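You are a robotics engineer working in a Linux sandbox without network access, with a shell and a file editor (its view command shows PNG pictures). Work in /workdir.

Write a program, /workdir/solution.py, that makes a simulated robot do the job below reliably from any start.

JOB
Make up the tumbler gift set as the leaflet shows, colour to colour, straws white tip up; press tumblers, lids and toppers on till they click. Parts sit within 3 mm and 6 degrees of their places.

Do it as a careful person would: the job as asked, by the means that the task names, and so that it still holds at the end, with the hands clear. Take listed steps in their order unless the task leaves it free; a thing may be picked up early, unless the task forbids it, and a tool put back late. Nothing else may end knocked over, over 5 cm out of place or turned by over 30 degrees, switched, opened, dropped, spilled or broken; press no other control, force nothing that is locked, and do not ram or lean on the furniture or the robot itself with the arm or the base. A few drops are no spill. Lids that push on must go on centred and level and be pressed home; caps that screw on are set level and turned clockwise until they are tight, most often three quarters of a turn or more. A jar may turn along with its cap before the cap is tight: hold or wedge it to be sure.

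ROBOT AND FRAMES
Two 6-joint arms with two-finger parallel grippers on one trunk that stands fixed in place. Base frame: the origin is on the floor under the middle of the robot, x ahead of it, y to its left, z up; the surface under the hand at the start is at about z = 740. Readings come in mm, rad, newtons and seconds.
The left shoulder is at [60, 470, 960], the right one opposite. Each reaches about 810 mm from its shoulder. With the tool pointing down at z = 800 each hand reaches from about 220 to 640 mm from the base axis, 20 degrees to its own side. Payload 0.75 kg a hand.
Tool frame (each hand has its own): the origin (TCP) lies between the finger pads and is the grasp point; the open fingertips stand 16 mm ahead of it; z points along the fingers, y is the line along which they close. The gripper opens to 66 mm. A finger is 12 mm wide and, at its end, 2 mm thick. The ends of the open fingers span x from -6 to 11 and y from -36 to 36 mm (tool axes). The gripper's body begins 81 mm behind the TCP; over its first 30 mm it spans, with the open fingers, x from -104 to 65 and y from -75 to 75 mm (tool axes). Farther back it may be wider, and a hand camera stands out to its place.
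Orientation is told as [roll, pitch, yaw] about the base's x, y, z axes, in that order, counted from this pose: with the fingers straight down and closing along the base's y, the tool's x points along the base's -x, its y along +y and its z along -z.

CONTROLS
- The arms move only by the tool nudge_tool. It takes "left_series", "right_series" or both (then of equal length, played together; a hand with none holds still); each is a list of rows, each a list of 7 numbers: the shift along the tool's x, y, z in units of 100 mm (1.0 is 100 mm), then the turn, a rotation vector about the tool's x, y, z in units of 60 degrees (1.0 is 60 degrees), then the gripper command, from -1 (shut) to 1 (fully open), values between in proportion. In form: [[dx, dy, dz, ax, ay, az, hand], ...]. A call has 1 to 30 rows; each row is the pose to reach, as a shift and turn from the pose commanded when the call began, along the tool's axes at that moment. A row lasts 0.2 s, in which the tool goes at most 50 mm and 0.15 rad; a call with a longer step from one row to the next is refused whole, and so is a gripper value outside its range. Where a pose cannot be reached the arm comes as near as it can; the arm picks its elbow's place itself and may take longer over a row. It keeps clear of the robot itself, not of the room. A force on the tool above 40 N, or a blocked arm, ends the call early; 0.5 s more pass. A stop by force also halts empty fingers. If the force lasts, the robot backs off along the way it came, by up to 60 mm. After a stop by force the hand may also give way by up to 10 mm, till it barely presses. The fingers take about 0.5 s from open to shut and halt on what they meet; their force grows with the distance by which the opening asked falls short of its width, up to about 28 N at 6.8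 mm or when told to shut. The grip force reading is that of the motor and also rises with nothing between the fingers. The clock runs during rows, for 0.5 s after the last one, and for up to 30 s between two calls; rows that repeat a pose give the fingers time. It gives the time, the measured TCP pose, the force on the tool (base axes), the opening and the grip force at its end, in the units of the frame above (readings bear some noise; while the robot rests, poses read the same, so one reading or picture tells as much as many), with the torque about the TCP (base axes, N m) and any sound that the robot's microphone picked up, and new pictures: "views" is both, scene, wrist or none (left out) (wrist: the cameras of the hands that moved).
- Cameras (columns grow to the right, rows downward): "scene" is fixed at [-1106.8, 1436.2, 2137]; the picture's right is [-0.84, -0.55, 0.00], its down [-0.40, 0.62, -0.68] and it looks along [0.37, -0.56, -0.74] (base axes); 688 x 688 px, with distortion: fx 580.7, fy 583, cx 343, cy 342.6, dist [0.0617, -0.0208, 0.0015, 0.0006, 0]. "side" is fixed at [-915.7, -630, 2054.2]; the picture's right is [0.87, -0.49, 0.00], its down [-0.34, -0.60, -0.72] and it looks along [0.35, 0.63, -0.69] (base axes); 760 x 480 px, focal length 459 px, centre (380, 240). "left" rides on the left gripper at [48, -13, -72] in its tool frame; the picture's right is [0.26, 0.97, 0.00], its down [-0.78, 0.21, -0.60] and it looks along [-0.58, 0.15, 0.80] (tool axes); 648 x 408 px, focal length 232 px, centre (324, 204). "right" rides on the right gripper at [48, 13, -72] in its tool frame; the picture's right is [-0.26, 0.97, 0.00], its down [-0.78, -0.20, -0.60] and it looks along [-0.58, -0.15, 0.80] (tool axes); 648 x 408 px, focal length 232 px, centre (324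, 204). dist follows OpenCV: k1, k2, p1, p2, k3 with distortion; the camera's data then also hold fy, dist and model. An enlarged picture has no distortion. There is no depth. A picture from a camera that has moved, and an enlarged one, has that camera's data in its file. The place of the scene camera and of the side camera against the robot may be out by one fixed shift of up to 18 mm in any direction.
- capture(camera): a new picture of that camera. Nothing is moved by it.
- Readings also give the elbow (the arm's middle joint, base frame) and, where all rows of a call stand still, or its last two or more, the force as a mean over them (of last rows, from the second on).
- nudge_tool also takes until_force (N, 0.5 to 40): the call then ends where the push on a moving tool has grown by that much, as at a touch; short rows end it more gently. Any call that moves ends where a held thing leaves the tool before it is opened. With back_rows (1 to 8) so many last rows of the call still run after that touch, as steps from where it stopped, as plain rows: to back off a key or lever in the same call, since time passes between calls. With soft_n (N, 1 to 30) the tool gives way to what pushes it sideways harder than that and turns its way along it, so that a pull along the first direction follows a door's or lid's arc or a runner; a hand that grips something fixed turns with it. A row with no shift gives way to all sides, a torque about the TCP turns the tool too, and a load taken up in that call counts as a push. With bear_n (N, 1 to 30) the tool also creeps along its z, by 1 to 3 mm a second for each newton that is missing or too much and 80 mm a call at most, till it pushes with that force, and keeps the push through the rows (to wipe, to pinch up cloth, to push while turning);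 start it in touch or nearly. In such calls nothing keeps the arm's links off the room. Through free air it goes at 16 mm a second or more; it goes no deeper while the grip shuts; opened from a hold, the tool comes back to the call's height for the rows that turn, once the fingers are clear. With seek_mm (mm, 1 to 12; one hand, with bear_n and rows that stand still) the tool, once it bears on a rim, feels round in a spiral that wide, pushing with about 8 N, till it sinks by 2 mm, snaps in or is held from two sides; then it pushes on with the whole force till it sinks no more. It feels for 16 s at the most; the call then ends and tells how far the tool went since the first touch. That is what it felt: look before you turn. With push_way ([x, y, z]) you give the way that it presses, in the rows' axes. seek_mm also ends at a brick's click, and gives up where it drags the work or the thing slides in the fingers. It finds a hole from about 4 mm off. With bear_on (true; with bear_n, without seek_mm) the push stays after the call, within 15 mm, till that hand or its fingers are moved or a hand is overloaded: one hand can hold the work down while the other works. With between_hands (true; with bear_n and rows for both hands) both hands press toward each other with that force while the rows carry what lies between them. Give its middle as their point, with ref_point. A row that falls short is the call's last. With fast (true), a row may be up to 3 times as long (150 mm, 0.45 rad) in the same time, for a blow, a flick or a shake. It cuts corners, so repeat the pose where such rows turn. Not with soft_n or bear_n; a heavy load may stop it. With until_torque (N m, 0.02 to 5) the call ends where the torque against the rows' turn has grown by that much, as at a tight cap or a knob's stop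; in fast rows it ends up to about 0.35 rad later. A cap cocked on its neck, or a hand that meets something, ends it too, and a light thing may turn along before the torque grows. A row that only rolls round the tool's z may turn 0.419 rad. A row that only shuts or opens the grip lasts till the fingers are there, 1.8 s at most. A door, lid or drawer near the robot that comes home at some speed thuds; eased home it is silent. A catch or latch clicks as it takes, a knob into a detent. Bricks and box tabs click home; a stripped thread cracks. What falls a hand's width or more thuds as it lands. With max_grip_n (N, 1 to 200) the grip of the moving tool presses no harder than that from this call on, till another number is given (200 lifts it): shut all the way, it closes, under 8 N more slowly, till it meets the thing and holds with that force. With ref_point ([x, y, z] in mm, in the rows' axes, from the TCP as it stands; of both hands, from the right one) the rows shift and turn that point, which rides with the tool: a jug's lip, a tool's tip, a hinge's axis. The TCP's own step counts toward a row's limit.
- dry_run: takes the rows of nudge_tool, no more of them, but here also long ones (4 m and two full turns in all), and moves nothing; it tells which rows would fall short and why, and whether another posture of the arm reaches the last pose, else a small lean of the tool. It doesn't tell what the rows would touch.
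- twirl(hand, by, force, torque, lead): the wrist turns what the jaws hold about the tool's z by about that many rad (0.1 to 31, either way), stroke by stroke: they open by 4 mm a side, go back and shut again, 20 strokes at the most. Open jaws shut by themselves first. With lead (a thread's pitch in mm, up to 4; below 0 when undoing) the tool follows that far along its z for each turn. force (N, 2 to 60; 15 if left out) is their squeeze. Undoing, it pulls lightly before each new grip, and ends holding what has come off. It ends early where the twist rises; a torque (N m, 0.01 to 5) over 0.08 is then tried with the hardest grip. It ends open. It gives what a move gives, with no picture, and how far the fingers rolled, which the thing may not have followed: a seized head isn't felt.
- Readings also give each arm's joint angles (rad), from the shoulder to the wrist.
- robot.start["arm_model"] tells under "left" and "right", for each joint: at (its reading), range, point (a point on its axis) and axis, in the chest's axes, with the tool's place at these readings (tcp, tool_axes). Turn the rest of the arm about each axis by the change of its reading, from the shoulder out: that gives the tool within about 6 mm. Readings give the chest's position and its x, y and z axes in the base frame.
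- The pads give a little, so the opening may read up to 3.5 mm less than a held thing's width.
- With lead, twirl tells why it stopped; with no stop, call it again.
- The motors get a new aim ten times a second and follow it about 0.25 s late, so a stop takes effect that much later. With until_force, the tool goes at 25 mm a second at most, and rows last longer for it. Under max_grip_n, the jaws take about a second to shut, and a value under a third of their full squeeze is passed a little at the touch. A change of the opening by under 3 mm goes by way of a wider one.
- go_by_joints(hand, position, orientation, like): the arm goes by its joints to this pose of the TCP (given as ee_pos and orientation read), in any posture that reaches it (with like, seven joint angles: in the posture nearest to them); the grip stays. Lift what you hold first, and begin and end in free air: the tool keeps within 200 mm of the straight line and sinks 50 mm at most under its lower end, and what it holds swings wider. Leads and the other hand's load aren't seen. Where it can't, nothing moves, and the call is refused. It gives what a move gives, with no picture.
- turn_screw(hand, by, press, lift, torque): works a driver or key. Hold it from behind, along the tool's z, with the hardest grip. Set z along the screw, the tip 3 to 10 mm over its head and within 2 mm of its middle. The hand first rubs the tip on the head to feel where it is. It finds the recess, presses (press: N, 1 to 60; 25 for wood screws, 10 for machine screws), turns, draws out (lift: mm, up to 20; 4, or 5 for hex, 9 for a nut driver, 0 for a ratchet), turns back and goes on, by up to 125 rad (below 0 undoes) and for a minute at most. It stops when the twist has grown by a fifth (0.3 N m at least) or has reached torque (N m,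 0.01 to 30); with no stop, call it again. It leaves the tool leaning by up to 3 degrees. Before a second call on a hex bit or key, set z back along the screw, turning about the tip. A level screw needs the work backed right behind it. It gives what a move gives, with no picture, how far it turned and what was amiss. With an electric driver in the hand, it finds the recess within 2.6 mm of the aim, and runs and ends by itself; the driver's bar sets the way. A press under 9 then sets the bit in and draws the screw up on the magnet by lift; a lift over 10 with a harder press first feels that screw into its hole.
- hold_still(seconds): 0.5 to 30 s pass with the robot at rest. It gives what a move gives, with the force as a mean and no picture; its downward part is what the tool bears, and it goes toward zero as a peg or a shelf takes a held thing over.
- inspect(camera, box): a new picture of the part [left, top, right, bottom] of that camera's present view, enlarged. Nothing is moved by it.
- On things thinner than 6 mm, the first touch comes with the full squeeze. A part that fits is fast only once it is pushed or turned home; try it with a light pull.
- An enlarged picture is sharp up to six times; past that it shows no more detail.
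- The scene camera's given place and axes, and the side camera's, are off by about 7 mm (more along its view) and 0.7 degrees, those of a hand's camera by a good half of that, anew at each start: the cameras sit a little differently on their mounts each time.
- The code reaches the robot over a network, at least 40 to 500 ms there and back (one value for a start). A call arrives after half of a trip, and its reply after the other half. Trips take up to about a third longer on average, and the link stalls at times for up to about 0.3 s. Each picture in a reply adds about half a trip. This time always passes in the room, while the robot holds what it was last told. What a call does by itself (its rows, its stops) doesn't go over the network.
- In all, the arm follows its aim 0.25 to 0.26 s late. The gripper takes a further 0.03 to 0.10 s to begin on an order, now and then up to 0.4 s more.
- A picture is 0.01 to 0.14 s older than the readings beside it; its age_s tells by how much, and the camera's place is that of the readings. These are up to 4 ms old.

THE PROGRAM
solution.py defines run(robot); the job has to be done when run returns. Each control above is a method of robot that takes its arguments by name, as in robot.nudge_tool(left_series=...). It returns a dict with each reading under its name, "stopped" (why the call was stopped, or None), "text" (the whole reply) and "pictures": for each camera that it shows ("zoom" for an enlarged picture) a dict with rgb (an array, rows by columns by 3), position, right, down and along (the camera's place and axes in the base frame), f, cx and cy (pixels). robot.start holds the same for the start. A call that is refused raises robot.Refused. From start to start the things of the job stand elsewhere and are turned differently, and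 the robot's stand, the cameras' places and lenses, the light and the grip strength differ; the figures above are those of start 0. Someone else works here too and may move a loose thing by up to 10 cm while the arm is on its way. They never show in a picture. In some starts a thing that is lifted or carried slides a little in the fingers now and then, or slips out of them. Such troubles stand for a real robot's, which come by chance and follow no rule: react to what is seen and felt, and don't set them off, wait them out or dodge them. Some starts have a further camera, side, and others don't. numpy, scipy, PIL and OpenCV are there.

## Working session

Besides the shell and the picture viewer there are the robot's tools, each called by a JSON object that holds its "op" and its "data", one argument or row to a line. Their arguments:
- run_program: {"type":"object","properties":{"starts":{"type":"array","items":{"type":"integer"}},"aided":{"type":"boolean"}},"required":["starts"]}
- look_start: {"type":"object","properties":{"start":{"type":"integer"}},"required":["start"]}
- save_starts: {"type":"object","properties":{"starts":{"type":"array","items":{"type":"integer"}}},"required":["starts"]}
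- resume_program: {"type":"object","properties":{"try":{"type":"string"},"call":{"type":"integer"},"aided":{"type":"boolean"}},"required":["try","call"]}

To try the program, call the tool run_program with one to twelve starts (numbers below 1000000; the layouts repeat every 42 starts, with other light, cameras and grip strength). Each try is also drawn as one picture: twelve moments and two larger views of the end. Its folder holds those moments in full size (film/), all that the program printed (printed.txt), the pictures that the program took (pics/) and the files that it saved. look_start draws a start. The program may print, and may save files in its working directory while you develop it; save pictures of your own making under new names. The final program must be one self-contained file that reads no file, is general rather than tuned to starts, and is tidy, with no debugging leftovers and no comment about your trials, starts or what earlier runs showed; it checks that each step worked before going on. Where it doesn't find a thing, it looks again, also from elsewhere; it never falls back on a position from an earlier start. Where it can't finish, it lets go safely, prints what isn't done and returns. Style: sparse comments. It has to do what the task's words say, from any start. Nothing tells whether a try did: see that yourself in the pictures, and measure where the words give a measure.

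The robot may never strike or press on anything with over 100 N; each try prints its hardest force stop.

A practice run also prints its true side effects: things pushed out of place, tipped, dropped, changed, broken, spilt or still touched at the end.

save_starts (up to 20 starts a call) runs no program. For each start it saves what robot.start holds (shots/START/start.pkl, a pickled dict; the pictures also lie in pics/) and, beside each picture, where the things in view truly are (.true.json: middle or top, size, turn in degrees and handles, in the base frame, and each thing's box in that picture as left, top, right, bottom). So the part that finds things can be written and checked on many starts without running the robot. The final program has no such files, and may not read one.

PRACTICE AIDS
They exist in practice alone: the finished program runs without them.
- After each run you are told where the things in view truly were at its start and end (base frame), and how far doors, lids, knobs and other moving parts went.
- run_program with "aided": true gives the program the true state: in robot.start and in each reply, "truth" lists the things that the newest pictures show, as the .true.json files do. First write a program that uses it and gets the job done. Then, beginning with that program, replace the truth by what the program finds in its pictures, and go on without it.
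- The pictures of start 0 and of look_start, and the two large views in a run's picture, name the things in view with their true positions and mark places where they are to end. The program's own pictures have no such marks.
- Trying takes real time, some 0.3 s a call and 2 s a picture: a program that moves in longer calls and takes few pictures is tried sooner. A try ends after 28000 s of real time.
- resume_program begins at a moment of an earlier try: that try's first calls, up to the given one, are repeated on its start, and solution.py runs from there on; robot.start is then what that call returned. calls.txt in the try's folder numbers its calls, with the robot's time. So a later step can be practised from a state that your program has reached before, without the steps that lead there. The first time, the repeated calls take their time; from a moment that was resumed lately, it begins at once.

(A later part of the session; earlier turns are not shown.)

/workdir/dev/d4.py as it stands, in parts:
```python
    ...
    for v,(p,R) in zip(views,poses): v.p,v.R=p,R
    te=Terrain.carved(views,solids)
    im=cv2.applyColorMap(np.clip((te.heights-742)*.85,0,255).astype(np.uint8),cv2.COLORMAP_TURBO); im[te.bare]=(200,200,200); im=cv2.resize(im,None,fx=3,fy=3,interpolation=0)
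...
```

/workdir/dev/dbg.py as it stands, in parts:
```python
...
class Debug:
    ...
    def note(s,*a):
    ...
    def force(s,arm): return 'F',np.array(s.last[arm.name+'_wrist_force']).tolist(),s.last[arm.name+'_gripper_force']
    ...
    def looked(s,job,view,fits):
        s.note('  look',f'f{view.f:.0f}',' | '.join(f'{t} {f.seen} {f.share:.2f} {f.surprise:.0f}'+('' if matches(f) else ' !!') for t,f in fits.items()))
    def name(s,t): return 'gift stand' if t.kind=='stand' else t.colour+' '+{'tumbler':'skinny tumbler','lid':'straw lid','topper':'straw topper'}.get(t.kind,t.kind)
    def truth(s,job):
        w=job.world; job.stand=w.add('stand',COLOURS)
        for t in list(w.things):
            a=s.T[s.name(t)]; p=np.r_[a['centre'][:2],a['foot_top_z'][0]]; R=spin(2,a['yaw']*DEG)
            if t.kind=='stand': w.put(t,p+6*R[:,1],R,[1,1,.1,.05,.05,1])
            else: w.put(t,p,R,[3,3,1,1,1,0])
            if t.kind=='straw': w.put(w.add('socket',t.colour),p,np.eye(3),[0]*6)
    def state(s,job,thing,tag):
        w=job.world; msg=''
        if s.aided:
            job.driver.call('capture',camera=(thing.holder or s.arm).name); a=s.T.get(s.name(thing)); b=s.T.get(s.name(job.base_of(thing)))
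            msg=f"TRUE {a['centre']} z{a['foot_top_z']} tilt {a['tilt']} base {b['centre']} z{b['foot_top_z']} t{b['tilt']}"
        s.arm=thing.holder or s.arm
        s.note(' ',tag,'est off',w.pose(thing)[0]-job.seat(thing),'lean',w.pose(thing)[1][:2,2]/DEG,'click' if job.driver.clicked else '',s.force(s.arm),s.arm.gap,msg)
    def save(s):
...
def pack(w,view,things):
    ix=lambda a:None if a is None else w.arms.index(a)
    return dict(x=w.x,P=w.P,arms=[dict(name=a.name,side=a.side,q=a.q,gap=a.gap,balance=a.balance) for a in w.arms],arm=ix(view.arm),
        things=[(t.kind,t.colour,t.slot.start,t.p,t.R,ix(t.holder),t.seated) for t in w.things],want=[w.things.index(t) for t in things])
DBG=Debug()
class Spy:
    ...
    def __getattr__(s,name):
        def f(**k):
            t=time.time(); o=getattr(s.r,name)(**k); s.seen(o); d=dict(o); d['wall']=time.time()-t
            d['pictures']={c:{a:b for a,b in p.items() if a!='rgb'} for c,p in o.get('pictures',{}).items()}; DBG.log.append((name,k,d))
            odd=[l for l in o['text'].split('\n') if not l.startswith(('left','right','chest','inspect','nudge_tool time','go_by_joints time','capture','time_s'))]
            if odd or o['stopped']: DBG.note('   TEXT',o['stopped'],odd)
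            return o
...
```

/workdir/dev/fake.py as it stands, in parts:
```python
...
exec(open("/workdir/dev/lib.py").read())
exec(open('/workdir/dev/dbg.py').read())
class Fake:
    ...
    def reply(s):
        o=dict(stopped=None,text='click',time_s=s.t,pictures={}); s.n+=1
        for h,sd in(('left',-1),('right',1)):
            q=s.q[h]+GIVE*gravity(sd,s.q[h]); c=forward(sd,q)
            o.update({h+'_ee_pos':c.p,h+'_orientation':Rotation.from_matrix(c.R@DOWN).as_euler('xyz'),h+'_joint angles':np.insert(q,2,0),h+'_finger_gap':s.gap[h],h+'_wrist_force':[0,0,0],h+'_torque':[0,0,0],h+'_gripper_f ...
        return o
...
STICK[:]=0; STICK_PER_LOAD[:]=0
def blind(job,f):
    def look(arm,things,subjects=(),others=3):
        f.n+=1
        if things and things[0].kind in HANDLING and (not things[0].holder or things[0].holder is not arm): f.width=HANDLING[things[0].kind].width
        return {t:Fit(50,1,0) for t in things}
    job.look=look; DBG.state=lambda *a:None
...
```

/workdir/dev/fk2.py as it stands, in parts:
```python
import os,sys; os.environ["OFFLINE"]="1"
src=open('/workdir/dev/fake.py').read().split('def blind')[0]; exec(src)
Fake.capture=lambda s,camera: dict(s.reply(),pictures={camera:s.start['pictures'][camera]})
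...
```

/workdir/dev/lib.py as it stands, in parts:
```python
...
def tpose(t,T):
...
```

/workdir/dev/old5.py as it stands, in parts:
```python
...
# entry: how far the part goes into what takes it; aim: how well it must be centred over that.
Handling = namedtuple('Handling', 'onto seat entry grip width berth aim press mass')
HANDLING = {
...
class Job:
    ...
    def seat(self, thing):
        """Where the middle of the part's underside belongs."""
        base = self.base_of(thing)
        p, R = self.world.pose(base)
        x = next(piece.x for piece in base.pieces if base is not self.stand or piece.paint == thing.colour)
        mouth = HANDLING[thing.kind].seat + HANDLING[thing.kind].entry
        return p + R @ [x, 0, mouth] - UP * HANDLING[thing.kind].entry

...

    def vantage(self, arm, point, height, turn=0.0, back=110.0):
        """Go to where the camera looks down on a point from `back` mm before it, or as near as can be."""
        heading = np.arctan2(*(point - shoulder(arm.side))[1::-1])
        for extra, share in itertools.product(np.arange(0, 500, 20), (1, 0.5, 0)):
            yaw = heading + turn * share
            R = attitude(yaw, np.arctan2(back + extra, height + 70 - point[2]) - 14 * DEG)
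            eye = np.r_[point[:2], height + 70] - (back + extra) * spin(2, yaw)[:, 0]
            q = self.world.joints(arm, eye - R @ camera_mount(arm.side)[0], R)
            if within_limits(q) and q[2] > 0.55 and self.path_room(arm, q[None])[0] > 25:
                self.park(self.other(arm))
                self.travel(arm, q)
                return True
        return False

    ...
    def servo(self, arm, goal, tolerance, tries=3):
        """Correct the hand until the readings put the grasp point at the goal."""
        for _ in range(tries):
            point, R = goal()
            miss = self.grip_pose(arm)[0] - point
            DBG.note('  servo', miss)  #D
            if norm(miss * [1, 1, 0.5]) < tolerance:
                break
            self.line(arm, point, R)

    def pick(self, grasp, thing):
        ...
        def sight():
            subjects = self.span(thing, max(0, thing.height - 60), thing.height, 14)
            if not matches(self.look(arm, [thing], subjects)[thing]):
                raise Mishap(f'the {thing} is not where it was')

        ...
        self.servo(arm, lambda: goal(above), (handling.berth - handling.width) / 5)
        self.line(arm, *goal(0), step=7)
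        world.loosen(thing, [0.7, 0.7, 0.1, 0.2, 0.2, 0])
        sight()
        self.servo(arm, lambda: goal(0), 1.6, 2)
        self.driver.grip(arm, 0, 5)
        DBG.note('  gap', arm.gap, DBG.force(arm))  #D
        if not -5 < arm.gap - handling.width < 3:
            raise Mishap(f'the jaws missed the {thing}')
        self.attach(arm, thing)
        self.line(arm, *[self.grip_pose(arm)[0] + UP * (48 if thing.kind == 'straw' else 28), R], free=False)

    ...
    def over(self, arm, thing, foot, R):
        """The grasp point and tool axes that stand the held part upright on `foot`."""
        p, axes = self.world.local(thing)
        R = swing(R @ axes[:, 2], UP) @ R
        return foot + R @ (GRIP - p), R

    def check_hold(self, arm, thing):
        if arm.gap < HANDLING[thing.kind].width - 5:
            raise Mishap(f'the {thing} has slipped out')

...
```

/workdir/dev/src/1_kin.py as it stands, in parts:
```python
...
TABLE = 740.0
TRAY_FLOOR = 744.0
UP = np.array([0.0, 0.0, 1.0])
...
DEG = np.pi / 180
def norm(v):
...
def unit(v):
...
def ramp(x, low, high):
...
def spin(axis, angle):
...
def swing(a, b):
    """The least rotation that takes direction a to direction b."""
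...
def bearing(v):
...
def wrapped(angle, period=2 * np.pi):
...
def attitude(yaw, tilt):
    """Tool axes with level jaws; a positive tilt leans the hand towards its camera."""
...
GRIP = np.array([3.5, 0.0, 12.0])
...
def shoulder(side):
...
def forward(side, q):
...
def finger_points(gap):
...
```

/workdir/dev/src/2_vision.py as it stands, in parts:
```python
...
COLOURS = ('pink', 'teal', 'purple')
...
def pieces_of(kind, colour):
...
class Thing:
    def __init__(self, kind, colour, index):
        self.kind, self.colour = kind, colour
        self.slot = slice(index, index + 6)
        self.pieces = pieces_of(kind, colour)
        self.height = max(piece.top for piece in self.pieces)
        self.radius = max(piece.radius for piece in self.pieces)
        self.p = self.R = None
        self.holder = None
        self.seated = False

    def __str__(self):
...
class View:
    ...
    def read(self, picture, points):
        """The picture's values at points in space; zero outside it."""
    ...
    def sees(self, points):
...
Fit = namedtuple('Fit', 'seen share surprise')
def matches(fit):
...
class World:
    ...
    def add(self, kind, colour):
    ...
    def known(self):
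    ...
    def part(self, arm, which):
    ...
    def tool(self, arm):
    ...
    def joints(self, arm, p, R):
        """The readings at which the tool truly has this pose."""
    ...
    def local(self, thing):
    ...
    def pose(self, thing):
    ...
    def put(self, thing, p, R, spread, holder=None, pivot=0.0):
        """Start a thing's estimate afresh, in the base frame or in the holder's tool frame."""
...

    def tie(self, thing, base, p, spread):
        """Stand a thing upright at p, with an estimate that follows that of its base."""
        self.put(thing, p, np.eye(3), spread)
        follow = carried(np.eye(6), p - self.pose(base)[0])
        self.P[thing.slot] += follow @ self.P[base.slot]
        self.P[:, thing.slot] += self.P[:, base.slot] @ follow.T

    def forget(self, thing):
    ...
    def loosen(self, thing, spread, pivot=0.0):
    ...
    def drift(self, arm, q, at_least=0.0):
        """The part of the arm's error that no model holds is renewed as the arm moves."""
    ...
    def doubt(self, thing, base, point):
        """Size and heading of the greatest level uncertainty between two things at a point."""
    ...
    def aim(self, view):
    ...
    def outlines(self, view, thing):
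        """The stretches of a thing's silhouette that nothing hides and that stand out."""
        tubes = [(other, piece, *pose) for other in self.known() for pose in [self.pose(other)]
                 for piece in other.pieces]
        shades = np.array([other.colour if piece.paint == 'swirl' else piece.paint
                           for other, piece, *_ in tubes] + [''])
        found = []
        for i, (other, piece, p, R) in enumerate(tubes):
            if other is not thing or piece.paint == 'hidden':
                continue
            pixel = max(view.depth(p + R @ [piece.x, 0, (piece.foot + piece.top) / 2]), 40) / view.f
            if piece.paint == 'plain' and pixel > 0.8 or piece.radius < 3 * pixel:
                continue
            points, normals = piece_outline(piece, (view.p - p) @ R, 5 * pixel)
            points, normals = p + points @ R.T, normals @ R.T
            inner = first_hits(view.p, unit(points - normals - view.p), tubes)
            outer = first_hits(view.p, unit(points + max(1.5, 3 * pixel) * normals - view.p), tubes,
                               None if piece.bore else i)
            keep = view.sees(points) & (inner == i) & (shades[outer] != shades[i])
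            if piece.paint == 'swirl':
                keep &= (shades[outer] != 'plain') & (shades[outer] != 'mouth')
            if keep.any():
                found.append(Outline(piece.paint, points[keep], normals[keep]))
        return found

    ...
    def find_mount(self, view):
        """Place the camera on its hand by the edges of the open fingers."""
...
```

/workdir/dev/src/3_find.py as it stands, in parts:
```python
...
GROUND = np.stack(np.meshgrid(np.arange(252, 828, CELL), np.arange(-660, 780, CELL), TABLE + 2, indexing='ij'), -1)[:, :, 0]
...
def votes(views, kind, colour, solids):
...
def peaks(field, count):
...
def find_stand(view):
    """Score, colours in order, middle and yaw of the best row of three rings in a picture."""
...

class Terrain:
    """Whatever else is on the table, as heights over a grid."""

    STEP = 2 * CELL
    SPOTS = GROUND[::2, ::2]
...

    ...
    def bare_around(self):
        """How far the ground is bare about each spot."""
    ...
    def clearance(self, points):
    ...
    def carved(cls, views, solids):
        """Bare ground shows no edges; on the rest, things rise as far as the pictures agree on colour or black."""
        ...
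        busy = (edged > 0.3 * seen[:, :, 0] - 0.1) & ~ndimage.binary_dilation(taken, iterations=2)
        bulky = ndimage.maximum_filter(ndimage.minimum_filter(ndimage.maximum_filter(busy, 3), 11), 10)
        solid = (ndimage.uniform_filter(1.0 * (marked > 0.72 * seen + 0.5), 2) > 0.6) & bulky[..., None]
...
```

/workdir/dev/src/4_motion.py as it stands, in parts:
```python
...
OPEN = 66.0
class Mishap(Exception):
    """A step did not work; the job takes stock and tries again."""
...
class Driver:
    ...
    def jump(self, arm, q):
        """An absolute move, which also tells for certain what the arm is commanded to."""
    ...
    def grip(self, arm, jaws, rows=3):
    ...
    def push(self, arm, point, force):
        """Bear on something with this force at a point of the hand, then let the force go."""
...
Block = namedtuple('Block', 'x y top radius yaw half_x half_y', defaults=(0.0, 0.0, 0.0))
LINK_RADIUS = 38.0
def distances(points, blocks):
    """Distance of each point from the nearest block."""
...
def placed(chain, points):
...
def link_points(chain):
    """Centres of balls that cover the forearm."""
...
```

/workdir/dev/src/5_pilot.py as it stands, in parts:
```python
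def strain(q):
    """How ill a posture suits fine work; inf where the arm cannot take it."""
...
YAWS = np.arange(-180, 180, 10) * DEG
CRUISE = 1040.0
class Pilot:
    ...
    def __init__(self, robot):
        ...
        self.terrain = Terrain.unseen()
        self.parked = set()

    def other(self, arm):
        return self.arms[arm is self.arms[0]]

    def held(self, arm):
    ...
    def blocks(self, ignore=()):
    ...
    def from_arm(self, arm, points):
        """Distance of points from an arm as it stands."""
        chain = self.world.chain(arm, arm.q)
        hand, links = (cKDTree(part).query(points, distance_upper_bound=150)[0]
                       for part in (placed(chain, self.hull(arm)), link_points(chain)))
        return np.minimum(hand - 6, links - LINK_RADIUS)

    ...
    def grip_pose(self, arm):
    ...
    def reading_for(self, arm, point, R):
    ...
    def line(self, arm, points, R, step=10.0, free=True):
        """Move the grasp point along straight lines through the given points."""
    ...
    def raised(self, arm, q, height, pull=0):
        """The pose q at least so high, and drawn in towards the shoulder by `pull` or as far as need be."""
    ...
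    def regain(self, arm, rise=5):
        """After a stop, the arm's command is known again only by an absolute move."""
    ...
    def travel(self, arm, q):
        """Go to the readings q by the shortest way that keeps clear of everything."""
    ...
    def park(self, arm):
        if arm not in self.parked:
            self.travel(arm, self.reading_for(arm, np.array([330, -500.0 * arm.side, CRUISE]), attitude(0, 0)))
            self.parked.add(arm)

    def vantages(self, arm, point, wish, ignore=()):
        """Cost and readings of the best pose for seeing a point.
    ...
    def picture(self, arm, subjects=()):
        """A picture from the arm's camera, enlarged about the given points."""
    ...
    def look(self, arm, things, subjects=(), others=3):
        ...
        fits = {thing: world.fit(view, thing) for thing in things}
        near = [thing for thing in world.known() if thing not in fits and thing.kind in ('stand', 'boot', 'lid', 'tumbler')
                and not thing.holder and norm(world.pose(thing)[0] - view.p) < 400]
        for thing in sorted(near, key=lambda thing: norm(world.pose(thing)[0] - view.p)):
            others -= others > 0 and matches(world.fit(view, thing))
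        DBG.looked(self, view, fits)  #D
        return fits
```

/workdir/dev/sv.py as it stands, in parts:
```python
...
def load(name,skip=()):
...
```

View /workdir/pics/m.png

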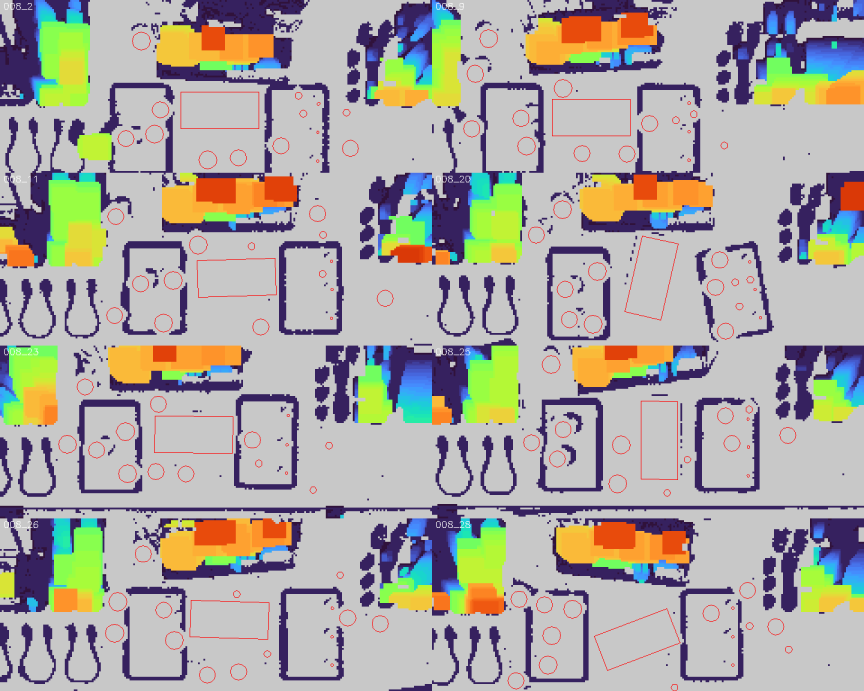

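```bash
cd /workdir/dev; python3 - <<'E'
p='src/3_find.py'; s=open(p).read()
a=s.index("        bulky = ndimage"); 
s=s[:a]+'''        bulky = cores(busy, 3, 9)
        solid = (ndimage.uniform_filter(1.0 * (marked > 0.72 * seen + 0.5), 2) > 0.6) & bulky[..., None]
        heights = np.where(solid, cls.LEVELS, cls.LEVELS[0]).max(2).clip(max=TABLE + 240)
        tall = ndimage.maximum_filter(np.where(heights > TABLE + 110, heights + 20, 0), (13, 23)) * cores(busy, 7, 9)
        heights = np.max([ndimage.maximum_filter(heights, 3) * bulky, tall, TABLE + 2 + 6 * busy], 0)
        return cls(heights, heights < TABLE + 3)
'''
s=s.replace('''class Terrain:''','''def cores(mask, gap, width):
    """The stretches of a mask that are so wide, once its narrow gaps are closed."""
    return ndimage.maximum_filter(ndimage.minimum_filter(ndimage.maximum_filter(mask, gap), gap + width - 1), width)


class Terrain:''')
open(p,'w').write(s)
p='src/5_pilot.py'; s=open(p).read()
s=s.replace('''        self.parked = set()

    def other''','''        self.parked = set()
        self.bound_for = {}
        self.cautions = []

    def other''')
s=s.replace("        found = []\n        for thing in self.world.known():","        found = list(self.cautions)\n        for thing in self.world.known():")
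s=s.replace('''        """Distance of points from an arm as it stands."""
        chain = self.world.chain(arm, arm.q)
        hand, links = (cKDTree(part).query(points, distance_upper_bound=150)[0]
''','''        """Distance of points from an arm, where it stands and where it is about to go."""
        chain = self.world.chain(arm, np.array([arm.q] + self.bound_for.get(arm, [])))
        hand, links = (cKDTree(part.reshape(-1, 3)).query(points, distance_upper_bound=150)[0]
''')
s=s.replace('''        if arm not in self.parked:
            self.travel(''','''        if arm not in self.parked:
            arm.jaws = arm.jaws if self.held(arm) else OPEN
            self.travel(''')
s=s.replace('''    def vantages(self''','''    def vantage(self''')
s=s.replace('''        near = [thing for thing in world.known() if thing not in fits and thing.kind in ('stand', 'boot', 'lid', 'tumbler')
                and not thing.holder and norm(world.pose(thing)[0] - view.p) < 400]
        for thing in sorted(near, key=lambda thing: norm(world.pose(thing)[0] - view.p)):
            others -= others > 0 and matches(world.fit(view, thing))
        DBG.looked(self, view, fits)  #D
        return fits
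''','''        for thing, fit in fits.items():
            if thing.holder and fit.seen >= 8 and not matches(fit):
                world.loosen(thing, [5, 0.5, 5, 1, 8, 1], thing.grasped)
                fits[thing] = world.fit(view, thing)
        self.align(view, others, things)
        DBG.looked(self, view, fits)  #D
        return fits

    def align(self, view, count, done=()):
        """Fit the nearest things that stand in a picture, which also tells where the camera is."""
        world = self.world
        near = {thing: norm(world.pose(thing)[0] - view.p) for thing in world.known()
                if not thing.holder and thing.kind != 'socket' and thing not in done}
        for thing in sorted(near, key=near.get):
            if count and near[thing] < 550 and view.sees(world.solid(thing)).any():
                count -= matches(world.fit(view, thing))
''')
open(p,'w').write(s)
p='src/2_vision.py'; s=open(p).read()
s=s.replace("        self.holder = None\n        self.seated = False\n","        self.holder, self.grasped = None, 0.0\n        self.seated = False\n")
s=s.replace('''    def tie(self, thing, base, p, spread):
        """Stand a thing upright at p, with an estimate that follows that of its base."""
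        self.put(thing, p, np.eye(3), spread)''','''    def tie(self, thing, base, p, spread, pivot=0.0):
        """Stand a thing upright at p, with an estimate that follows that of its base."""
        self.put(thing, p, np.eye(3), spread, pivot=pivot)''')
open(p,'w').write(s)
E
cat > src/6_scout.py <<'E'


# ---------------------------------------------------------------- looking for the parts

KINDS = ('boot', 'tumbler', 'lid', 'straw', 'topper')

# Where the survey looks: x, y outward from the middle of the bench, heading outward and slope.
MIDDLE = 70.0
SURVEY = ((620, 30, -20, 65), (390, 0, -30, 65), (400, 130, 0, 50), (380, 380, 45, 50), (390, 260, -15, 65),
          (620, 270, -8, 65), (560, 330, 0, 50), (620, 510, 8, 65), (390, 510, 10, 65), (400, 400, -35, 50))


def overhead(heading, slope, distance):
    return lambda h, s, reach, gaze: ((wrapped(h - heading) / 0.35) ** 2 + ((s - slope) / 0.16) ** 2
                                      + ((reach - distance) / 60) ** 2 + ((gaze - 0.3) / 0.1) ** 2)


def sideways(heading, slope):
    return lambda h, s, reach, gaze: (7 * np.cos(h - heading) ** 2 + ((s - slope) / 0.2) ** 2
                                      + ((reach - 210) / 80) ** 2 + ((gaze - 0.5) / 0.25) ** 2)


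class Scout(Pilot):
    """Finds the stand and the parts, at the start and whenever one is not where it was."""

    def __init__(self, robot):
        super().__init__(robot)
        self.stand = self.world.add('stand', COLOURS)
        self.parts = {(kind, colour): self.world.add(kind, colour) for kind in KINDS for colour in COLOURS}
        self.sockets = {colour: self.world.add('socket', colour) for colour in COLOURS}

    def glance(self, arms, point, wish):
        """A whole picture of a point, by whichever of these arms sees it best."""
        for arm in self.arms:
            if arm not in arms:
                self.park(arm)
        options = [(*self.vantage(arm, point, wish), arm) for arm in arms if not self.held(arm)]
        cost, q, arm = min(options, key=lambda option: option[0], default=(np.inf, None, None))
        if not np.isfinite(cost):
            return []
        self.park(self.other(arm))
        arm.jaws = OPEN
        self.travel(arm, q)
        view = self.picture(arm)
        DBG.look(self, view, [])  #D
        return [view]

    def sweep(self, turn=0.0):
        views = []
        for arm in self.arms:
            for x, y, heading, slope in SURVEY:
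                wish = overhead(-arm.side * (heading + turn) * DEG, slope * DEG, 370 + 4 * (65 - slope))
                views += self.glance([arm], np.array([x, MIDDLE - arm.side * y, TABLE]), wish)
        return views

    def revisit(self, views, count):
        """Fit what is known to earlier pictures, then place their cameras by the result."""
        for view in views:
            self.world.drift(view.arm, view.q, 400)
            self.world.aim(view)
            self.align(view, count)
        for view in views:
            self.world.drift(view.arm, view.q, 4000)
            self.world.aim(view)

    def place_stand(self, views):
        world, stand = self.world, self.stand
        sightings = [find_stand(view) for view in views]
        order = np.argsort([-sighting[0] for sighting in sightings])
        score, colours, middle, yaw = sightings[order[0]]
        if score > 0.4:
            stand.colour, stand.pieces = colours, pieces_of('stand', colours)
            world.put(stand, np.r_[middle[:2], TABLE], spin(2, yaw), [30, 30, 0.1, 0.05, 0.05, 6])
            self.revisit([views[i] for i in order], 1)

    def identify(self, views, things, sure=0.3):
        """Place the things that the pictures show standing, the clearest first; return the doubtful ones."""
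        world, doubtful = self.world, {}
        for least in (0.52, sure, sure):
            solids = self.solids()
            for thing in [thing for thing in things if thing.p is None]:
                field = votes(views, thing.kind, thing.colour, solids)
                for other in world.known():
                    if not other.holder and other.kind != 'socket':
                        field[norm((GROUND - world.pose(other)[0])[..., :2]) < 0.8 * (other.radius + thing.radius)] = 0
                score, spot = doubtful[thing] = peaks(field, 1)[0]
                if score > (least if thing.kind == 'tumbler' else least + 0.1):
                    DBG.note(f'  found {thing} {score:.2f}', spot)  #D
                    world.put(thing, spot, np.eye(3), [4, 4, 2, 1, 1, 0])
                    if thing.kind == 'straw':
                        world.tie(self.sockets[thing.colour], thing, spot, [0.5, 0.5, 0.5, 0, 0, 0])
        self.revisit(views, 8)
        return {thing: spot for thing, (score, spot) in doubtful.items() if thing.p is None and score > 0.1}

    def solids(self, margin=0.0):
        return [self.world.solid(thing, margin) for thing in self.world.known() if not thing.holder]

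    def circle(self, point):
        """Pictures of the table about a point, from several sides."""
        arm = min(self.arms, key=lambda arm: norm(point - shoulder(arm.side)))
        ahead = bearing(point - shoulder(arm.side))
        return [view for turn in (-50, 0, 50)
                for view in self.glance([arm], point, overhead(ahead + turn * DEG, 52 * DEG, 360))]

    def survey(self):
        world, things = self.world, list(self.parts.values())
        for arm in self.arms:
            world.find_mount(world.view(arm, self.robot.start['pictures'][arm.name]))
            self.driver.jump(arm, self.raised(arm, arm.q, CRUISE))
        views = []
        for turn in (0, 30):
            views += self.sweep(turn)
            if self.stand.p is None:
                self.place_stand(views)
            if self.stand.p is None:
                continue
            for thing, spot in self.identify(views, things).items():
                closer = self.circle(spot)
                self.revisit(closer, 4)
                self.identify(closer, [thing], 0.22)
            if all(thing.p is not None for thing in things):
                break
        if self.stand.p is None:
            raise Mishap('the gift stand was not found')
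        self.terrain = Terrain.carved(views, self.solids(4))

    def search(self, thing, near):
        """Look for a thing about where it was, then all over the bench."""
        self.world.forget(thing)
        self.cautions = [Block(*near[:2], TRAY_FLOOR + thing.height, 110 + thing.radius)]
        try:
            for pictures in (lambda: self.circle(np.r_[near[:2], TABLE]), self.sweep):
                views = pictures()
                self.revisit(views, 4)
                if views and thing is self.stand:
                    self.place_stand(views)
                elif views:
                    self.identify(views, [thing], 0.25)
                if thing.p is not None:
                    return
        finally:
            self.cautions = []
        raise Mishap(f'the {thing} was not found')
E
cat > src/7_job.py <<'E'


# ---------------------------------------------------------------- choosing how to take hold

# seat: height of the part's underside on what takes it; entry: how far it goes into that;
# tips: how high the fingertips stay on it; width: what the jaws meet; berth: their opening about it.
Handling = namedtuple('Handling', 'onto seat entry tips width berth press mass')
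HANDLING = {
    'boot': Handling('stand', 22, 8, 14, 60, 66, 0, 0.03),
    'tumbler': Handling('boot', 4, 22, 104, 53, 66, 16, 0.15),
    'lid': Handling('tumbler', 122, 8, 10.8, 54, 66, 16, 0.02),
    'straw': Handling('lid', -110, 128, 146, 8, 30, 0, 0.0),
    'topper': Handling('straw', 155, 10, 11, 23, 44, 10, 0.0),
}
TILTS = np.arange(-70, 70.1, 10) * DEG
GIVING_TIPS = 114.0

Grasp = namedtuple('Grasp', 'arm tilt yaw tips')
Plan = namedtuple('Plan', 'cost grasp spot taker', defaults=(None, None))


def grasp_height(tips, tilt):
    return tips + 4 * np.cos(tilt) + 5.5 * abs(np.sin(tilt))


def lean_cost(thing):
    tilt = TILTS / DEG
    if thing.kind == 'straw':
        return np.where(tilt < 0, 2 + abs(tilt) / 25, ((tilt - 15) / 30) ** 2)
    return np.where(abs(tilt) > 51, np.inf, ((tilt - 10) / 22) ** 2)


class Planner(Scout):
    """Picks the arm and the attitude of its hand for each part, and a relay where one arm will not do."""

    def base_of(self, thing):
        return self.stand if thing.kind == 'boot' else self.parts[HANDLING[thing.kind].onto, thing.colour]

    def seat(self, thing):
        """Where the middle of the part's underside belongs."""
        base, handling = self.base_of(thing), HANDLING[thing.kind]
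        p, R = self.world.pose(base)
        x = next(piece.x for piece in base.pieces if base is not self.stand or piece.paint == thing.colour)
        return p + R @ [x, 0, handling.seat + handling.entry] - UP * handling.entry

    def awkwardness(self, arm, foot, tips, gap, lifts, ignore):
        """Cost of each tilt and yaw of the hand for holding a part on `foot`; inf where it cannot."""
        R = attitude(YAWS, TILTS[:, None])
        point = foot + UP * grasp_height(tips, TILTS)[:, None, None]
        cost = np.zeros(R.shape[:2])
        for lift in lifts:
            q = self.world.joints(arm, point + lift * UP - R @ GRIP, R)
            effort = strain(q)
            fit = np.isfinite(cost + effort)
            cost[~fit] = np.inf
            if not fit.any():
                break
            chain = self.world.chain(arm, q[fit])
            fingers, body, links = placed(chain, finger_points(gap)), placed(chain, arm.body), link_points(chain)
            near = distances(fingers, self.blocks(ignore)).min(-1)
            rest = np.minimum(self.clearance(body).min(-1), self.clearance(links).min(-1) - LINK_RADIUS)
            tight = (8 * ramp(near, 10, 1) ** 2 + 10 * ramp(rest, 22, 4) ** 2
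                     + 4 * ramp(self.terrain.clearance(fingers).min(-1), 6, -12)
                     + 8 * ramp(self.terrain.clearance(body).min(-1), 25, -25))
            cost[fit] = np.where((near > 1) & (rest > 4), np.maximum(cost[fit], effort[fit] + tight), np.inf)
        return cost

    def table_costs(self, arm, thing, foot, tips=None):
        handling = HANDLING[thing.kind]
        return self.awkwardness(arm, foot, tips or handling.tips, handling.berth, (0, 50), (thing,))

    def seat_costs(self, arm, thing):
        handling = HANDLING[thing.kind]
        ignore = (thing,) if thing.kind == 'boot' else (thing, self.base_of(thing))
        return self.awkwardness(arm, self.seat(thing), handling.tips, min(handling.width + 12, OPEN),
                                (0, handling.entry + 28), ignore)

    def leg(self, arm, thing, picks, places):
        total = picks.min(1) + places.min(1) + lean_cost(thing)
        i = total.argmin()
        return Plan(total[i], Grasp(arm, TILTS[i], YAWS[picks[i].argmin()], HANDLING[thing.kind].tips))

    def free_spots(self, thing, rating, count):
        """The best rated places where a part can stand on bare ground with room about it."""
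        spots = Terrain.SPOTS.reshape(-1, 3)
        room = distances(spots, [block._replace(top=np.inf) for block in self.blocks([thing])]) - thing.radius
        bare = self.terrain.bare_around().ravel() - thing.radius
        cost = np.where((room > 14) & (bare > 7), rating(spots) + 3 * ramp(room, 60, 14) + ramp(bare, 25, 7), np.inf)
        found = []
        while len(found) < count and np.isfinite(cost.min()):
            found.append(spots[cost.argmin()])
            cost[norm(spots - found[-1]) < 45] = np.inf
        return found

    def plan(self, thing):
        foot = self.world.pose(thing)[0]
        picks = {arm: self.table_costs(arm, thing, foot) for arm in self.arms}
        places = {arm: self.seat_costs(arm, thing) for arm in self.arms}
        plans = [self.leg(arm, thing, picks[arm], places[arm]) for arm in self.arms]
        if min(plan.cost for plan in plans) > 8:
            plans += self.handovers(thing, places) if thing.kind == 'straw' else self.relays(thing, picks, places)
        return min(plans, key=lambda plan: plan.cost)

    def relays(self, thing, picks, places):
        """Plans that set the part down on the way and take it anew."""
        first, second = (min(self.arms, key=lambda arm: (costs[arm].min(1) + lean_cost(thing)).min())
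                         for costs in (picks, places))

        def stretch(spots):
            return sum(np.maximum(norm((spots - shoulder(arm.side))[:, :2]) - 530, 0) ** 2 for arm in (first, second)) / 3000

        plans = []
        for spot in self.free_spots(thing, stretch, 8):
            there = {arm: self.table_costs(arm, thing, spot) for arm in {first, second}}
            out, on = self.leg(first, thing, picks[first], there[first]), self.leg(second, thing, there[second], places[second])
            plans.append(Plan(2 + max(out.cost, on.cost) + 0.4 * min(out.cost, on.cost), out.grasp, spot))
        return plans

    def handovers(self, thing, places):
        """Plans that pass a straw from hand to hand in the air."""
        handling, foot, plans = HANDLING[thing.kind], self.world.pose(thing)[0], []
        taker = min(self.arms, key=lambda arm: (places[arm].min(1) + lean_cost(thing)).min())
        giver = self.other(taker)
        picks = self.table_costs(giver, thing, foot, GIVING_TIPS)
        between = self.hand_gaps(giver, taker, handling)
        for x, y, z in itertools.product((300, 380, 460), (-60, 0, 60), (790, 850)):
            spot = np.array([x, y, z], float)
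            if self.clearance(spot + np.outer([0, 60, 120], UP), [thing]).min() < 30:
                continue
            give = self.awkwardness(giver, spot, GIVING_TIPS, handling.berth, (0,), [thing]) + picks.min(1)[:, None]
            take = (self.awkwardness(taker, spot, handling.tips, handling.berth, (0, 20), [thing])
                    + (places[taker].min(1) + lean_cost(thing))[:, None])
            total = 2 + 0.5 * give[:, :, None, None] + take + between
            i, j, k, n = np.unravel_index(total.argmin(), total.shape)
            plans.append(Plan(total.min(), Grasp(giver, TILTS[i], YAWS[picks[i].argmin()], GIVING_TIPS),
                              (spot, YAWS[j]), Grasp(taker, TILTS[k], YAWS[n], handling.tips)))
        return plans

    def hand_gaps(self, giver, taker, handling):
        """Cost of both hands on one upright straw, by the giver's tilt and yaw and the taker's."""
        def points(arm, tips, tilt, yaws):
            hand = np.vstack([finger_points(handling.berth), arm.body]) - GRIP
            return hand @ np.swapaxes(attitude(yaws, tilt), -1, -2) + UP * grasp_height(tips, tilt)

        gaps = np.zeros((len(TILTS), len(TILTS), len(YAWS)))
        for i, k in itertools.product(np.flatnonzero(TILTS > 0.3), repeat=2):
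            tree = cKDTree(points(giver, GIVING_TIPS, TILTS[i], YAWS[0]))
            gaps[i, k] = tree.query(points(taker, handling.tips, TILTS[k], YAWS), distance_upper_bound=40)[0].min(1)
        turns = (np.arange(len(YAWS)) - np.arange(len(YAWS))[:, None]) % len(YAWS)
        return np.where(gaps > 19, 4 * ramp(gaps, 28, 19), np.inf)[:, :, turns].transpose(0, 2, 1, 3)


# ---------------------------------------------------------------- the job


class Astray(Mishap):
    def __init__(self, thing):
        super().__init__(f'the {thing} is not where it was')
        self.thing = thing


def about(point, reach):
    return [point + [x, y, 0] for x, y in ((reach, 0), (-reach, 0), (0, reach), (0, -reach))]


class Job(Planner):
    def span(self, thing, low, high, margin):
        return [corner for z in (low, high) for corner in about(self.world.point(thing, z), thing.radius + margin)]

    def servo(self, arm, goal, tolerance, tries=3):
        """Correct the hand until the readings put the grasp point at the goal."""
        for _ in range(tries):
            point, R = goal()
            miss = self.grip_pose(arm)[0] - point
            DBG.note('  servo', miss)  #D
            if norm(miss * [1, 1, 0.5]) < tolerance:
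                break
            self.line(arm, point, R)

    def take(self, grasp, thing, way):
        """Close in on a part from the direction `way`, watching it, and grip it."""
        world, arm, handling = self.world, grasp.arm, HANDLING[thing.kind]
        height = grasp_height(grasp.tips, grasp.tilt)
        off = thing.height - grasp.tips + 5 if way[2] else 30

        def goal(distance):
            axis = world.pose(thing)[1][:, 2]
            lean = swing(UP, axis) if axis[2] < np.cos(4 * DEG) and thing.kind != 'straw' else np.eye(3)
            return world.point(thing, height) + distance * way, lean @ attitude(grasp.yaw, grasp.tilt)

        def sight(spread, lean):
            if not thing.holder:
                world.loosen(thing, [spread, spread, 0.2 * spread, lean, lean, 0], height)
            subjects = self.span(thing, max(0, grasp.tips - 45), thing.height, 8 + 2 * spread)
            if not matches(self.look(arm, [thing], subjects)[thing]):
                raise Astray(thing)

        arm.jaws = handling.berth
        self.travel(arm, self.reading_for(arm, *goal(off + 28)))
        sight(3.0, 3.0 if thing.kind in ('lid', 'topper') else 0.7)
        self.line(arm, *goal(off))
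        sight(0.7, 0.3)
        self.servo(arm, lambda: goal(off), (handling.berth - handling.width) / 4.5)
        self.line(arm, *goal(0), step=7)
        sight(0.7, 0.3)
        self.servo(arm, lambda: goal(0), 1.6, 2)
        self.driver.grip(arm, 0, 5)
        DBG.note('  gap', arm.gap, DBG.force(arm))  #D
        if not -5 < arm.gap - handling.width < 3:
            raise Mishap(f'the jaws missed the {thing}')
        at, axes = world.tool(arm)
        point, R = axes.T @ (world.point(thing, height) - at), axes.T @ world.pose(thing)[1]
        R = swing(R[:, 2], unit(R[:, 2] * [1, 0, 1])) @ R
        world.put(thing, point * [1, 0, 1] - R[:, 2] * height, R, [1.2, 0.5, 1.2, 1.2, 2.5, 1.2], arm, height)
        thing.grasped, arm.payload = height, handling.mass

    def pick(self, grasp, thing):
        arm = grasp.arm
        self.park(self.other(arm))
        self.take(grasp, thing, UP)
        point, R = self.grip_pose(arm)
        self.line(arm, point + UP * (48 if thing.kind == 'straw' else 28), R, free=False)
        self.check_hold(thing)
        self.look(arm, [thing])

    def check_hold(self, thing):
        if thing.holder.gap < HANDLING[thing.kind].width - 5:
            raise Mishap(f'the {thing} has slipped out')

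    def tilt_of(self, thing):
        """Index of the hand's tilt at which the held part is upright."""
        axis = self.world.local(thing)[1][:, 2]
        return abs(TILTS - np.arctan2(-axis[0], -axis[2])).argmin()

    def over(self, thing, foot, yaw):
        """The grasp point and tool axes that stand the held part upright on `foot`."""
        p, axes = self.world.local(thing)
        R = attitude(yaw, TILTS[self.tilt_of(thing)])
        R = swing(R @ axes[:, 2], UP) @ R
        return foot + R @ (GRIP - p), R

    def best_yaw(self, thing, costs):
        costs = costs[self.tilt_of(thing)]
        if not np.isfinite(costs.min()):
            raise Mishap(f'the {thing} cannot be set there as it is held')
        return YAWS[costs.argmin()]

    def release(self, thing):
        arm, (p, R) = thing.holder, self.world.pose(thing)
        self.driver.grip(arm, HANDLING[thing.kind].width + 16)
        self.world.put(thing, p, R, [1.5, 1.5, 2.0, 1.0, 1.0, 0])
        arm.payload = 0.0
        point, axes = self.grip_pose(arm)
        self.line(arm, point + UP * (thing.height - thing.grasped + 32), axes, free=False)

    def set_down(self, thing, spot):
        arm = thing.holder
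        yaw = self.best_yaw(thing, self.table_costs(arm, thing, spot))
        self.park(self.other(arm))
        self.travel(arm, self.reading_for(arm, *self.over(thing, spot + 28 * UP, yaw)))
        self.check_hold(thing)
        self.look(arm, [thing])
        self.line(arm, *self.over(thing, spot - 2 * UP, yaw), step=6, free=False)
        self.release(thing)
        self.world.put(thing, np.r_[self.world.pose(thing)[0][:2], spot[2]], np.eye(3), [2, 2, 2, 1, 1, 0])
        self.look(arm, [thing])

    def hand_over(self, thing, meeting, grasp):
        giver, (spot, yaw) = thing.holder, meeting
        self.travel(giver, self.reading_for(giver, *self.over(thing, spot, yaw)))
        self.check_hold(thing)
        self.world.loosen(thing, [1, 0.3, 1, 0.5, 3, 0.5], thing.grasped)
        self.take(grasp, thing, -spin(2, grasp.yaw)[:, 0])
        self.driver.grip(giver, HANDLING[thing.kind].berth + 6)
        point, R = self.grip_pose(giver)
        self.line(giver, point - 70 * spin(2, yaw)[:, 0], R, free=False)
        self.check_hold(thing)
        self.look(grasp.arm, [thing])

    def observe(self, thing, point):
        """Bring the free arm's camera to where it best sees how the held part stands over its base."""
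        observer, base = self.other(thing.holder), self.base_of(thing)
        heading = self.world.doubt(thing, base, point)[1]
        slope = (38 if thing.kind in ('boot', 'tumbler') else 28) * DEG
        cost, q = self.vantage(observer, point, sideways(heading, slope), (thing, base))
        DBG.note(f'  observe cost {cost:.1f} doubt {self.world.doubt(thing, base, point)[0]:.1f} at {heading / DEG:.0f}')  #D
        if q is not None and abs(q - observer.q).max() > 0.05:
            self.travel(observer, q)

    def watchers(self, arm):
        return [each for each in (arm, self.other(arm)) if each not in self.parked]

    def sight(self, thing):
        """See the held part and its base with both cameras."""
        base, handling = self.base_of(thing), HANDLING[thing.kind]
        self.check_hold(thing)
        subjects = self.span(thing, 0, min(thing.height, 50 if thing.kind == 'straw' else 130), 6)
        subjects += about(self.seat(thing) + UP * handling.entry, max(thing.radius, base.radius) + 8)
        subjects += about(self.seat(thing) + UP * (handling.entry - 35), 8)
        fits = [self.look(arm, [base, thing], subjects) for arm in self.watchers(thing.holder)]
        for each in (base, thing):
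            seen = [fit[each] for fit in fits if fit[each].seen >= 15]
            if seen and not any(map(matches, seen)):
                raise Astray(each)

    def insert(self, thing):
        world, arm, handling, base = self.world, thing.holder, HANDLING[thing.kind], self.base_of(thing)
        yaw = self.best_yaw(thing, self.seat_costs(arm, thing))

        def mouth():
            return self.seat(thing) + UP * handling.entry

        def goal(lift):
            return self.over(thing, mouth() + UP * lift, yaw)

        self.park(self.other(arm))
        self.travel(arm, self.reading_for(arm, *goal(26)))
        world.loosen(thing, [1.0, 0.2, 1.0, 0.4, 1.5, 0.4], thing.grasped)
        world.loosen(base, [0.8, 0.8, 0.1, 0.1, 0.1, 0.3], 0)
        self.look(arm, [base, thing])
        self.bound_for = {arm: [self.reading_for(arm, *goal(lift)) for lift in (-handling.entry / 2, -handling.entry)]}
        try:
            for _ in range(2):
                self.observe(thing, mouth() + 8 * UP)
                self.sight(thing)
                if world.doubt(thing, base, mouth())[0] < 0.6:
                    break
        finally:
            self.bound_for = {}
        for attempt in range(3):
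            self.line(arm, *goal(9), step=7, free=not attempt)
            self.sight(thing)
            self.line(arm, *goal(3.5), step=5)
            self.servo(arm, lambda: goal(3.5), 1.1, 4)
            DBG.state(self, thing, 'above')  #D
            self.driver.clicked = False
            point, R = goal(-5.5)
            self.line(arm, point, R, step=4, free=False)
            DBG.state(self, thing, 'in')  #D
            if self.driver.clicked or self.grip_pose(arm)[0][2] - point[2] < 3.2:
                break
            world.loosen(thing, [1.0, 0.2, 1.0, 0.4, 2, 0.4], thing.grasped)
            world.loosen(base, [0.8, 0.8, 0.1, 0.2, 0.2, 0.3], 0)
        else:
            raise Mishap(f'the {thing} does not go in')
        if not self.driver.clicked:
            self.line(arm, *goal(-handling.entry - 1.5), step=5 if handling.entry < 50 else 12, free=False)
            DBG.state(self, thing, 'down')  #D
        if handling.press:
            self.press(thing)
        self.release(thing)
        self.confirm(thing, arm)

    def press(self, thing):
        """Press a part home, harder and then with a higher grip, until it clicks."""
        arm, handling = thing.holder, HANDLING[thing.kind]
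        for share, regrip in ((1, False), (1.5, False), (1.5, True)):
            if self.driver.clicked:
                return
            if regrip:
                self.driver.grip(arm, handling.width + 10)
                point, R = self.grip_pose(arm)
                self.line(arm, point + 3 * UP, R, free=False)
                self.driver.grip(arm, 0, 4)
            self.driver.push(arm, forward(arm.side, arm.q).p, -share * handling.press * UP)
            DBG.state(self, thing, 'pressed')  #D

    def settle(self, thing, slack, lean):
        entry = HANDLING[thing.kind].entry
        self.world.tie(thing, self.base_of(thing), self.seat(thing), [slack, slack, slack, lean, lean, 0], entry)

    def confirm(self, thing, arm):
        """See that a part sits in its place."""
        world, handling = self.world, HANDLING[thing.kind]
        self.settle(thing, 2.0, 2.5)
        subjects = self.span(thing, handling.entry, thing.height, 10)
        fits = [self.look(each, [self.base_of(thing), thing], subjects)[thing] for each in self.watchers(arm)]
        off = world.point(thing, handling.entry) - self.seat(thing) - UP * handling.entry
        lean = np.arccos(min(world.pose(thing)[1][2, 2], 1))
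        DBG.state(self, thing, 'left')  #D
        if not any(map(matches, fits)):
            raise Astray(thing)
        if not self.driver.clicked and (norm(off[:2]) > 3.5 or off[2] > (1.5 if handling.press else 3) or lean > 6 * DEG):
            raise Mishap(f'the {thing} is not home')
        self.settle(thing, 0.6 if thing.kind == 'boot' else 0.3, 1.5 if thing.kind == 'straw' else 0.3)
        thing.seated = True

    def step(self, thing):
        """Take a part one step nearer to its place."""
        if thing.holder:
            return self.insert(thing)
        plan = self.plan(thing)
        DBG.note(f'{thing}: {plan.grasp.arm.name} cost {plan.cost:.1f} tilt {plan.grasp.tilt / DEG:.0f} yaw {plan.grasp.yaw / DEG:.0f}', plan.spot, plan.taker and plan.taker[1:])  #D
        if not np.isfinite(plan.cost):
            raise Mishap(f'the {thing} is out of reach')
        self.pick(plan.grasp, thing)
        if plan.taker:
            self.hand_over(thing, plan.spot, plan.taker)
        elif plan.spot is not None:
            self.set_down(thing, plan.spot)

    def take_stock(self):
        """After a mishap: open the empty hands and lift them clear."""
        lost = []
        for arm in self.arms:
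            thing = self.held(arm)
            if thing and arm.gap < HANDLING[thing.kind].width - 5:
                lost.append((thing, self.world.pose(thing)[0]))
                self.world.forget(thing)
                arm.payload = 0.0
            if not self.held(arm) and arm.jaws < arm.gap + 3:
                self.driver.grip(arm, arm.gap + 16)
            self.regain(arm)
            if arm not in self.parked:
                point, R = self.grip_pose(arm)
                self.line(arm, point + 35 * UP, R, free=False)
        return lost

    def install(self, thing):
        mishaps, lost = 0, [] if thing.p is not None else [(thing, self.seat(thing))]
        for _ in range(12):
            try:
                if mishaps:
                    lost += self.take_stock()
                while lost:
                    self.search(*lost[0])
                    lost.pop(0)
                self.step(thing)
            except Mishap as mishap:
                print(f'{thing}: {mishap}')
                DBG.note(f'MISHAP {thing}: {mishap}')  #D
                mishaps += 1
                if isinstance(mishap, Astray) and not mishap.thing.holder and not mishap.thing.seated:
                    lost.append((mishap.thing, self.world.pose(mishap.thing)[0]))
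            if thing.seated or mishaps > 2:
                return

    def assemble(self):
        self.survey()
        for kind in KINDS:
            things = [thing for colour in COLOURS for thing in [self.parts[kind, colour]]
                      if kind == 'boot' or self.base_of(thing).seated]
            things.sort(key=lambda thing: -min(norm(self.seat(thing) - shoulder(side)) for side in (-1, 1)))
            for thing in things:
                self.install(thing)
                if thing.holder: raise Mishap('still held')  #D
        for arm in self.arms:
            self.park(arm)
E
cat > m1.py <<'E'
def run(robot):
    import traceback
    job=Job(Spy(robot))
    try:
        job.assemble()
    except Exception: traceback.print_exc(); DBG.note(traceback.format_exc())
    finally:
        print('not done:',[str(t) for t in job.parts.values() if not t.seated]); DBG.save()
E
python3 - <<'E'
p='/workdir/dev/dbg.py'; s=open(p).read()
a=s.index('    def truth(s,job)'); b=s.index('    def state')
s=s[:a]+s[b:]
s=s.replace("if not l.startswith(('left','right','chest','inspect',","if 'cx and cy' not in l and l!='taken' and not l.startswith(('left','right','chest','inspect',")
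s=s.replace("""        s.note('  look',f'f{view.f:.0f}',""","""        s.note('  look',view.arm.name[0],f'f{view.f:.0f}',""")
s=s.replace("things=[(t.kind,t.colour,t.slot.start,t.p,t.R,ix(t.holder),t.seated) for t in w.things]","things=[(t.kind,t.colour,t.slot.start,t.p,t.R,ix(t.holder),t.seated) for t in w.things],grasped=[t.grasped for t in w.things]")
open(p,'w').write(s)
p='/workdir/dev/fake.py'; s=open(p).read()
s=s[:s.index('def blind')].replace("text='click'","text=''")+'''
def blind(job,f,n):
    def look(arm,things,subjects=(),others=3):
        f.n+=1; f.t+=.3
        if things and things[-1].kind in HANDLING and things[-1].holder is not arm and (not things[-1].holder or len(things)==1): f.width=HANDLING[things[-1].kind].width
        return {t:Fit(50,1,0) for t in things}
    def survey():
        T=truth(n); w=job.world
        for arm in job.arms: job.driver.jump(arm, job.raised(arm, arm.q, CRUISE))
        for t in [job.stand,*job.parts.values()]:
            w.put(t,*tpose(t,T),[.1]*6)
            if t.kind=='straw': w.put(job.sockets[t.colour],*tpose(t,T),[.1]*6)
        if os.path.exists(f'/tmp/terrain{n}.pkl'): job.terrain=pickle.load(open(f'/tmp/terrain{n}.pkl','rb'))
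        else:
            S=Terrain.SPOTS; c=np.mean([tpose(job.parts['straw',k],T)[0] for k in COLOURS],0); x=S[...,0]-c[0]-40; y=S[...,1]-c[1]-326
            h=np.where((x>150)&(x<290)&(abs(y)<200),np.clip(TABLE+(x-150)*4,0,TABLE+250),TABLE+2)
            for cy in(-250,270): h=np.where((abs(x+20)<150)&(abs(y-cy)<105)&((abs(x+20)>138)|(abs(y-cy)>93)),TABLE+8,h)
            h=np.where((x>30)&(y>440),TABLE+200,h); h=np.where((x>30)&(y<-500),TABLE+180,h); job.terrain=Terrain(h,h<TABLE+3)
    def press(thing): job.driver.clicked=True
    job.look=look; job.survey=survey; job.press=press; job.world.doubt=lambda t,b,p:(.3,bearing(job.world.tool(t.holder)[1][:,1])+np.pi/2); DBG.state=lambda *a:None
if __name__=='__main__':
  for n in map(int,sys.argv[1:]):
    t0=time.time(); print('== start',n); f=Fake(n); job=Job(Spy(f)); blind(job,f,n); job.assemble()
    print('END',n,f.n,round(f.t),round(time.time()-t0),[str(t) for t in job.parts.values() if not t.seated])
'''
open(p,'w').write(s)
p='/workdir/dev/d4.py'; s=open(p).read()
s=s.replace("te=Terrain.carved(views,solids)","te=Terrain.carved(views,solids); pickle.dump(te,open(f'/tmp/terrain{name[4:]}.pkl','wb'))")
open(p,'w').write(s)
E
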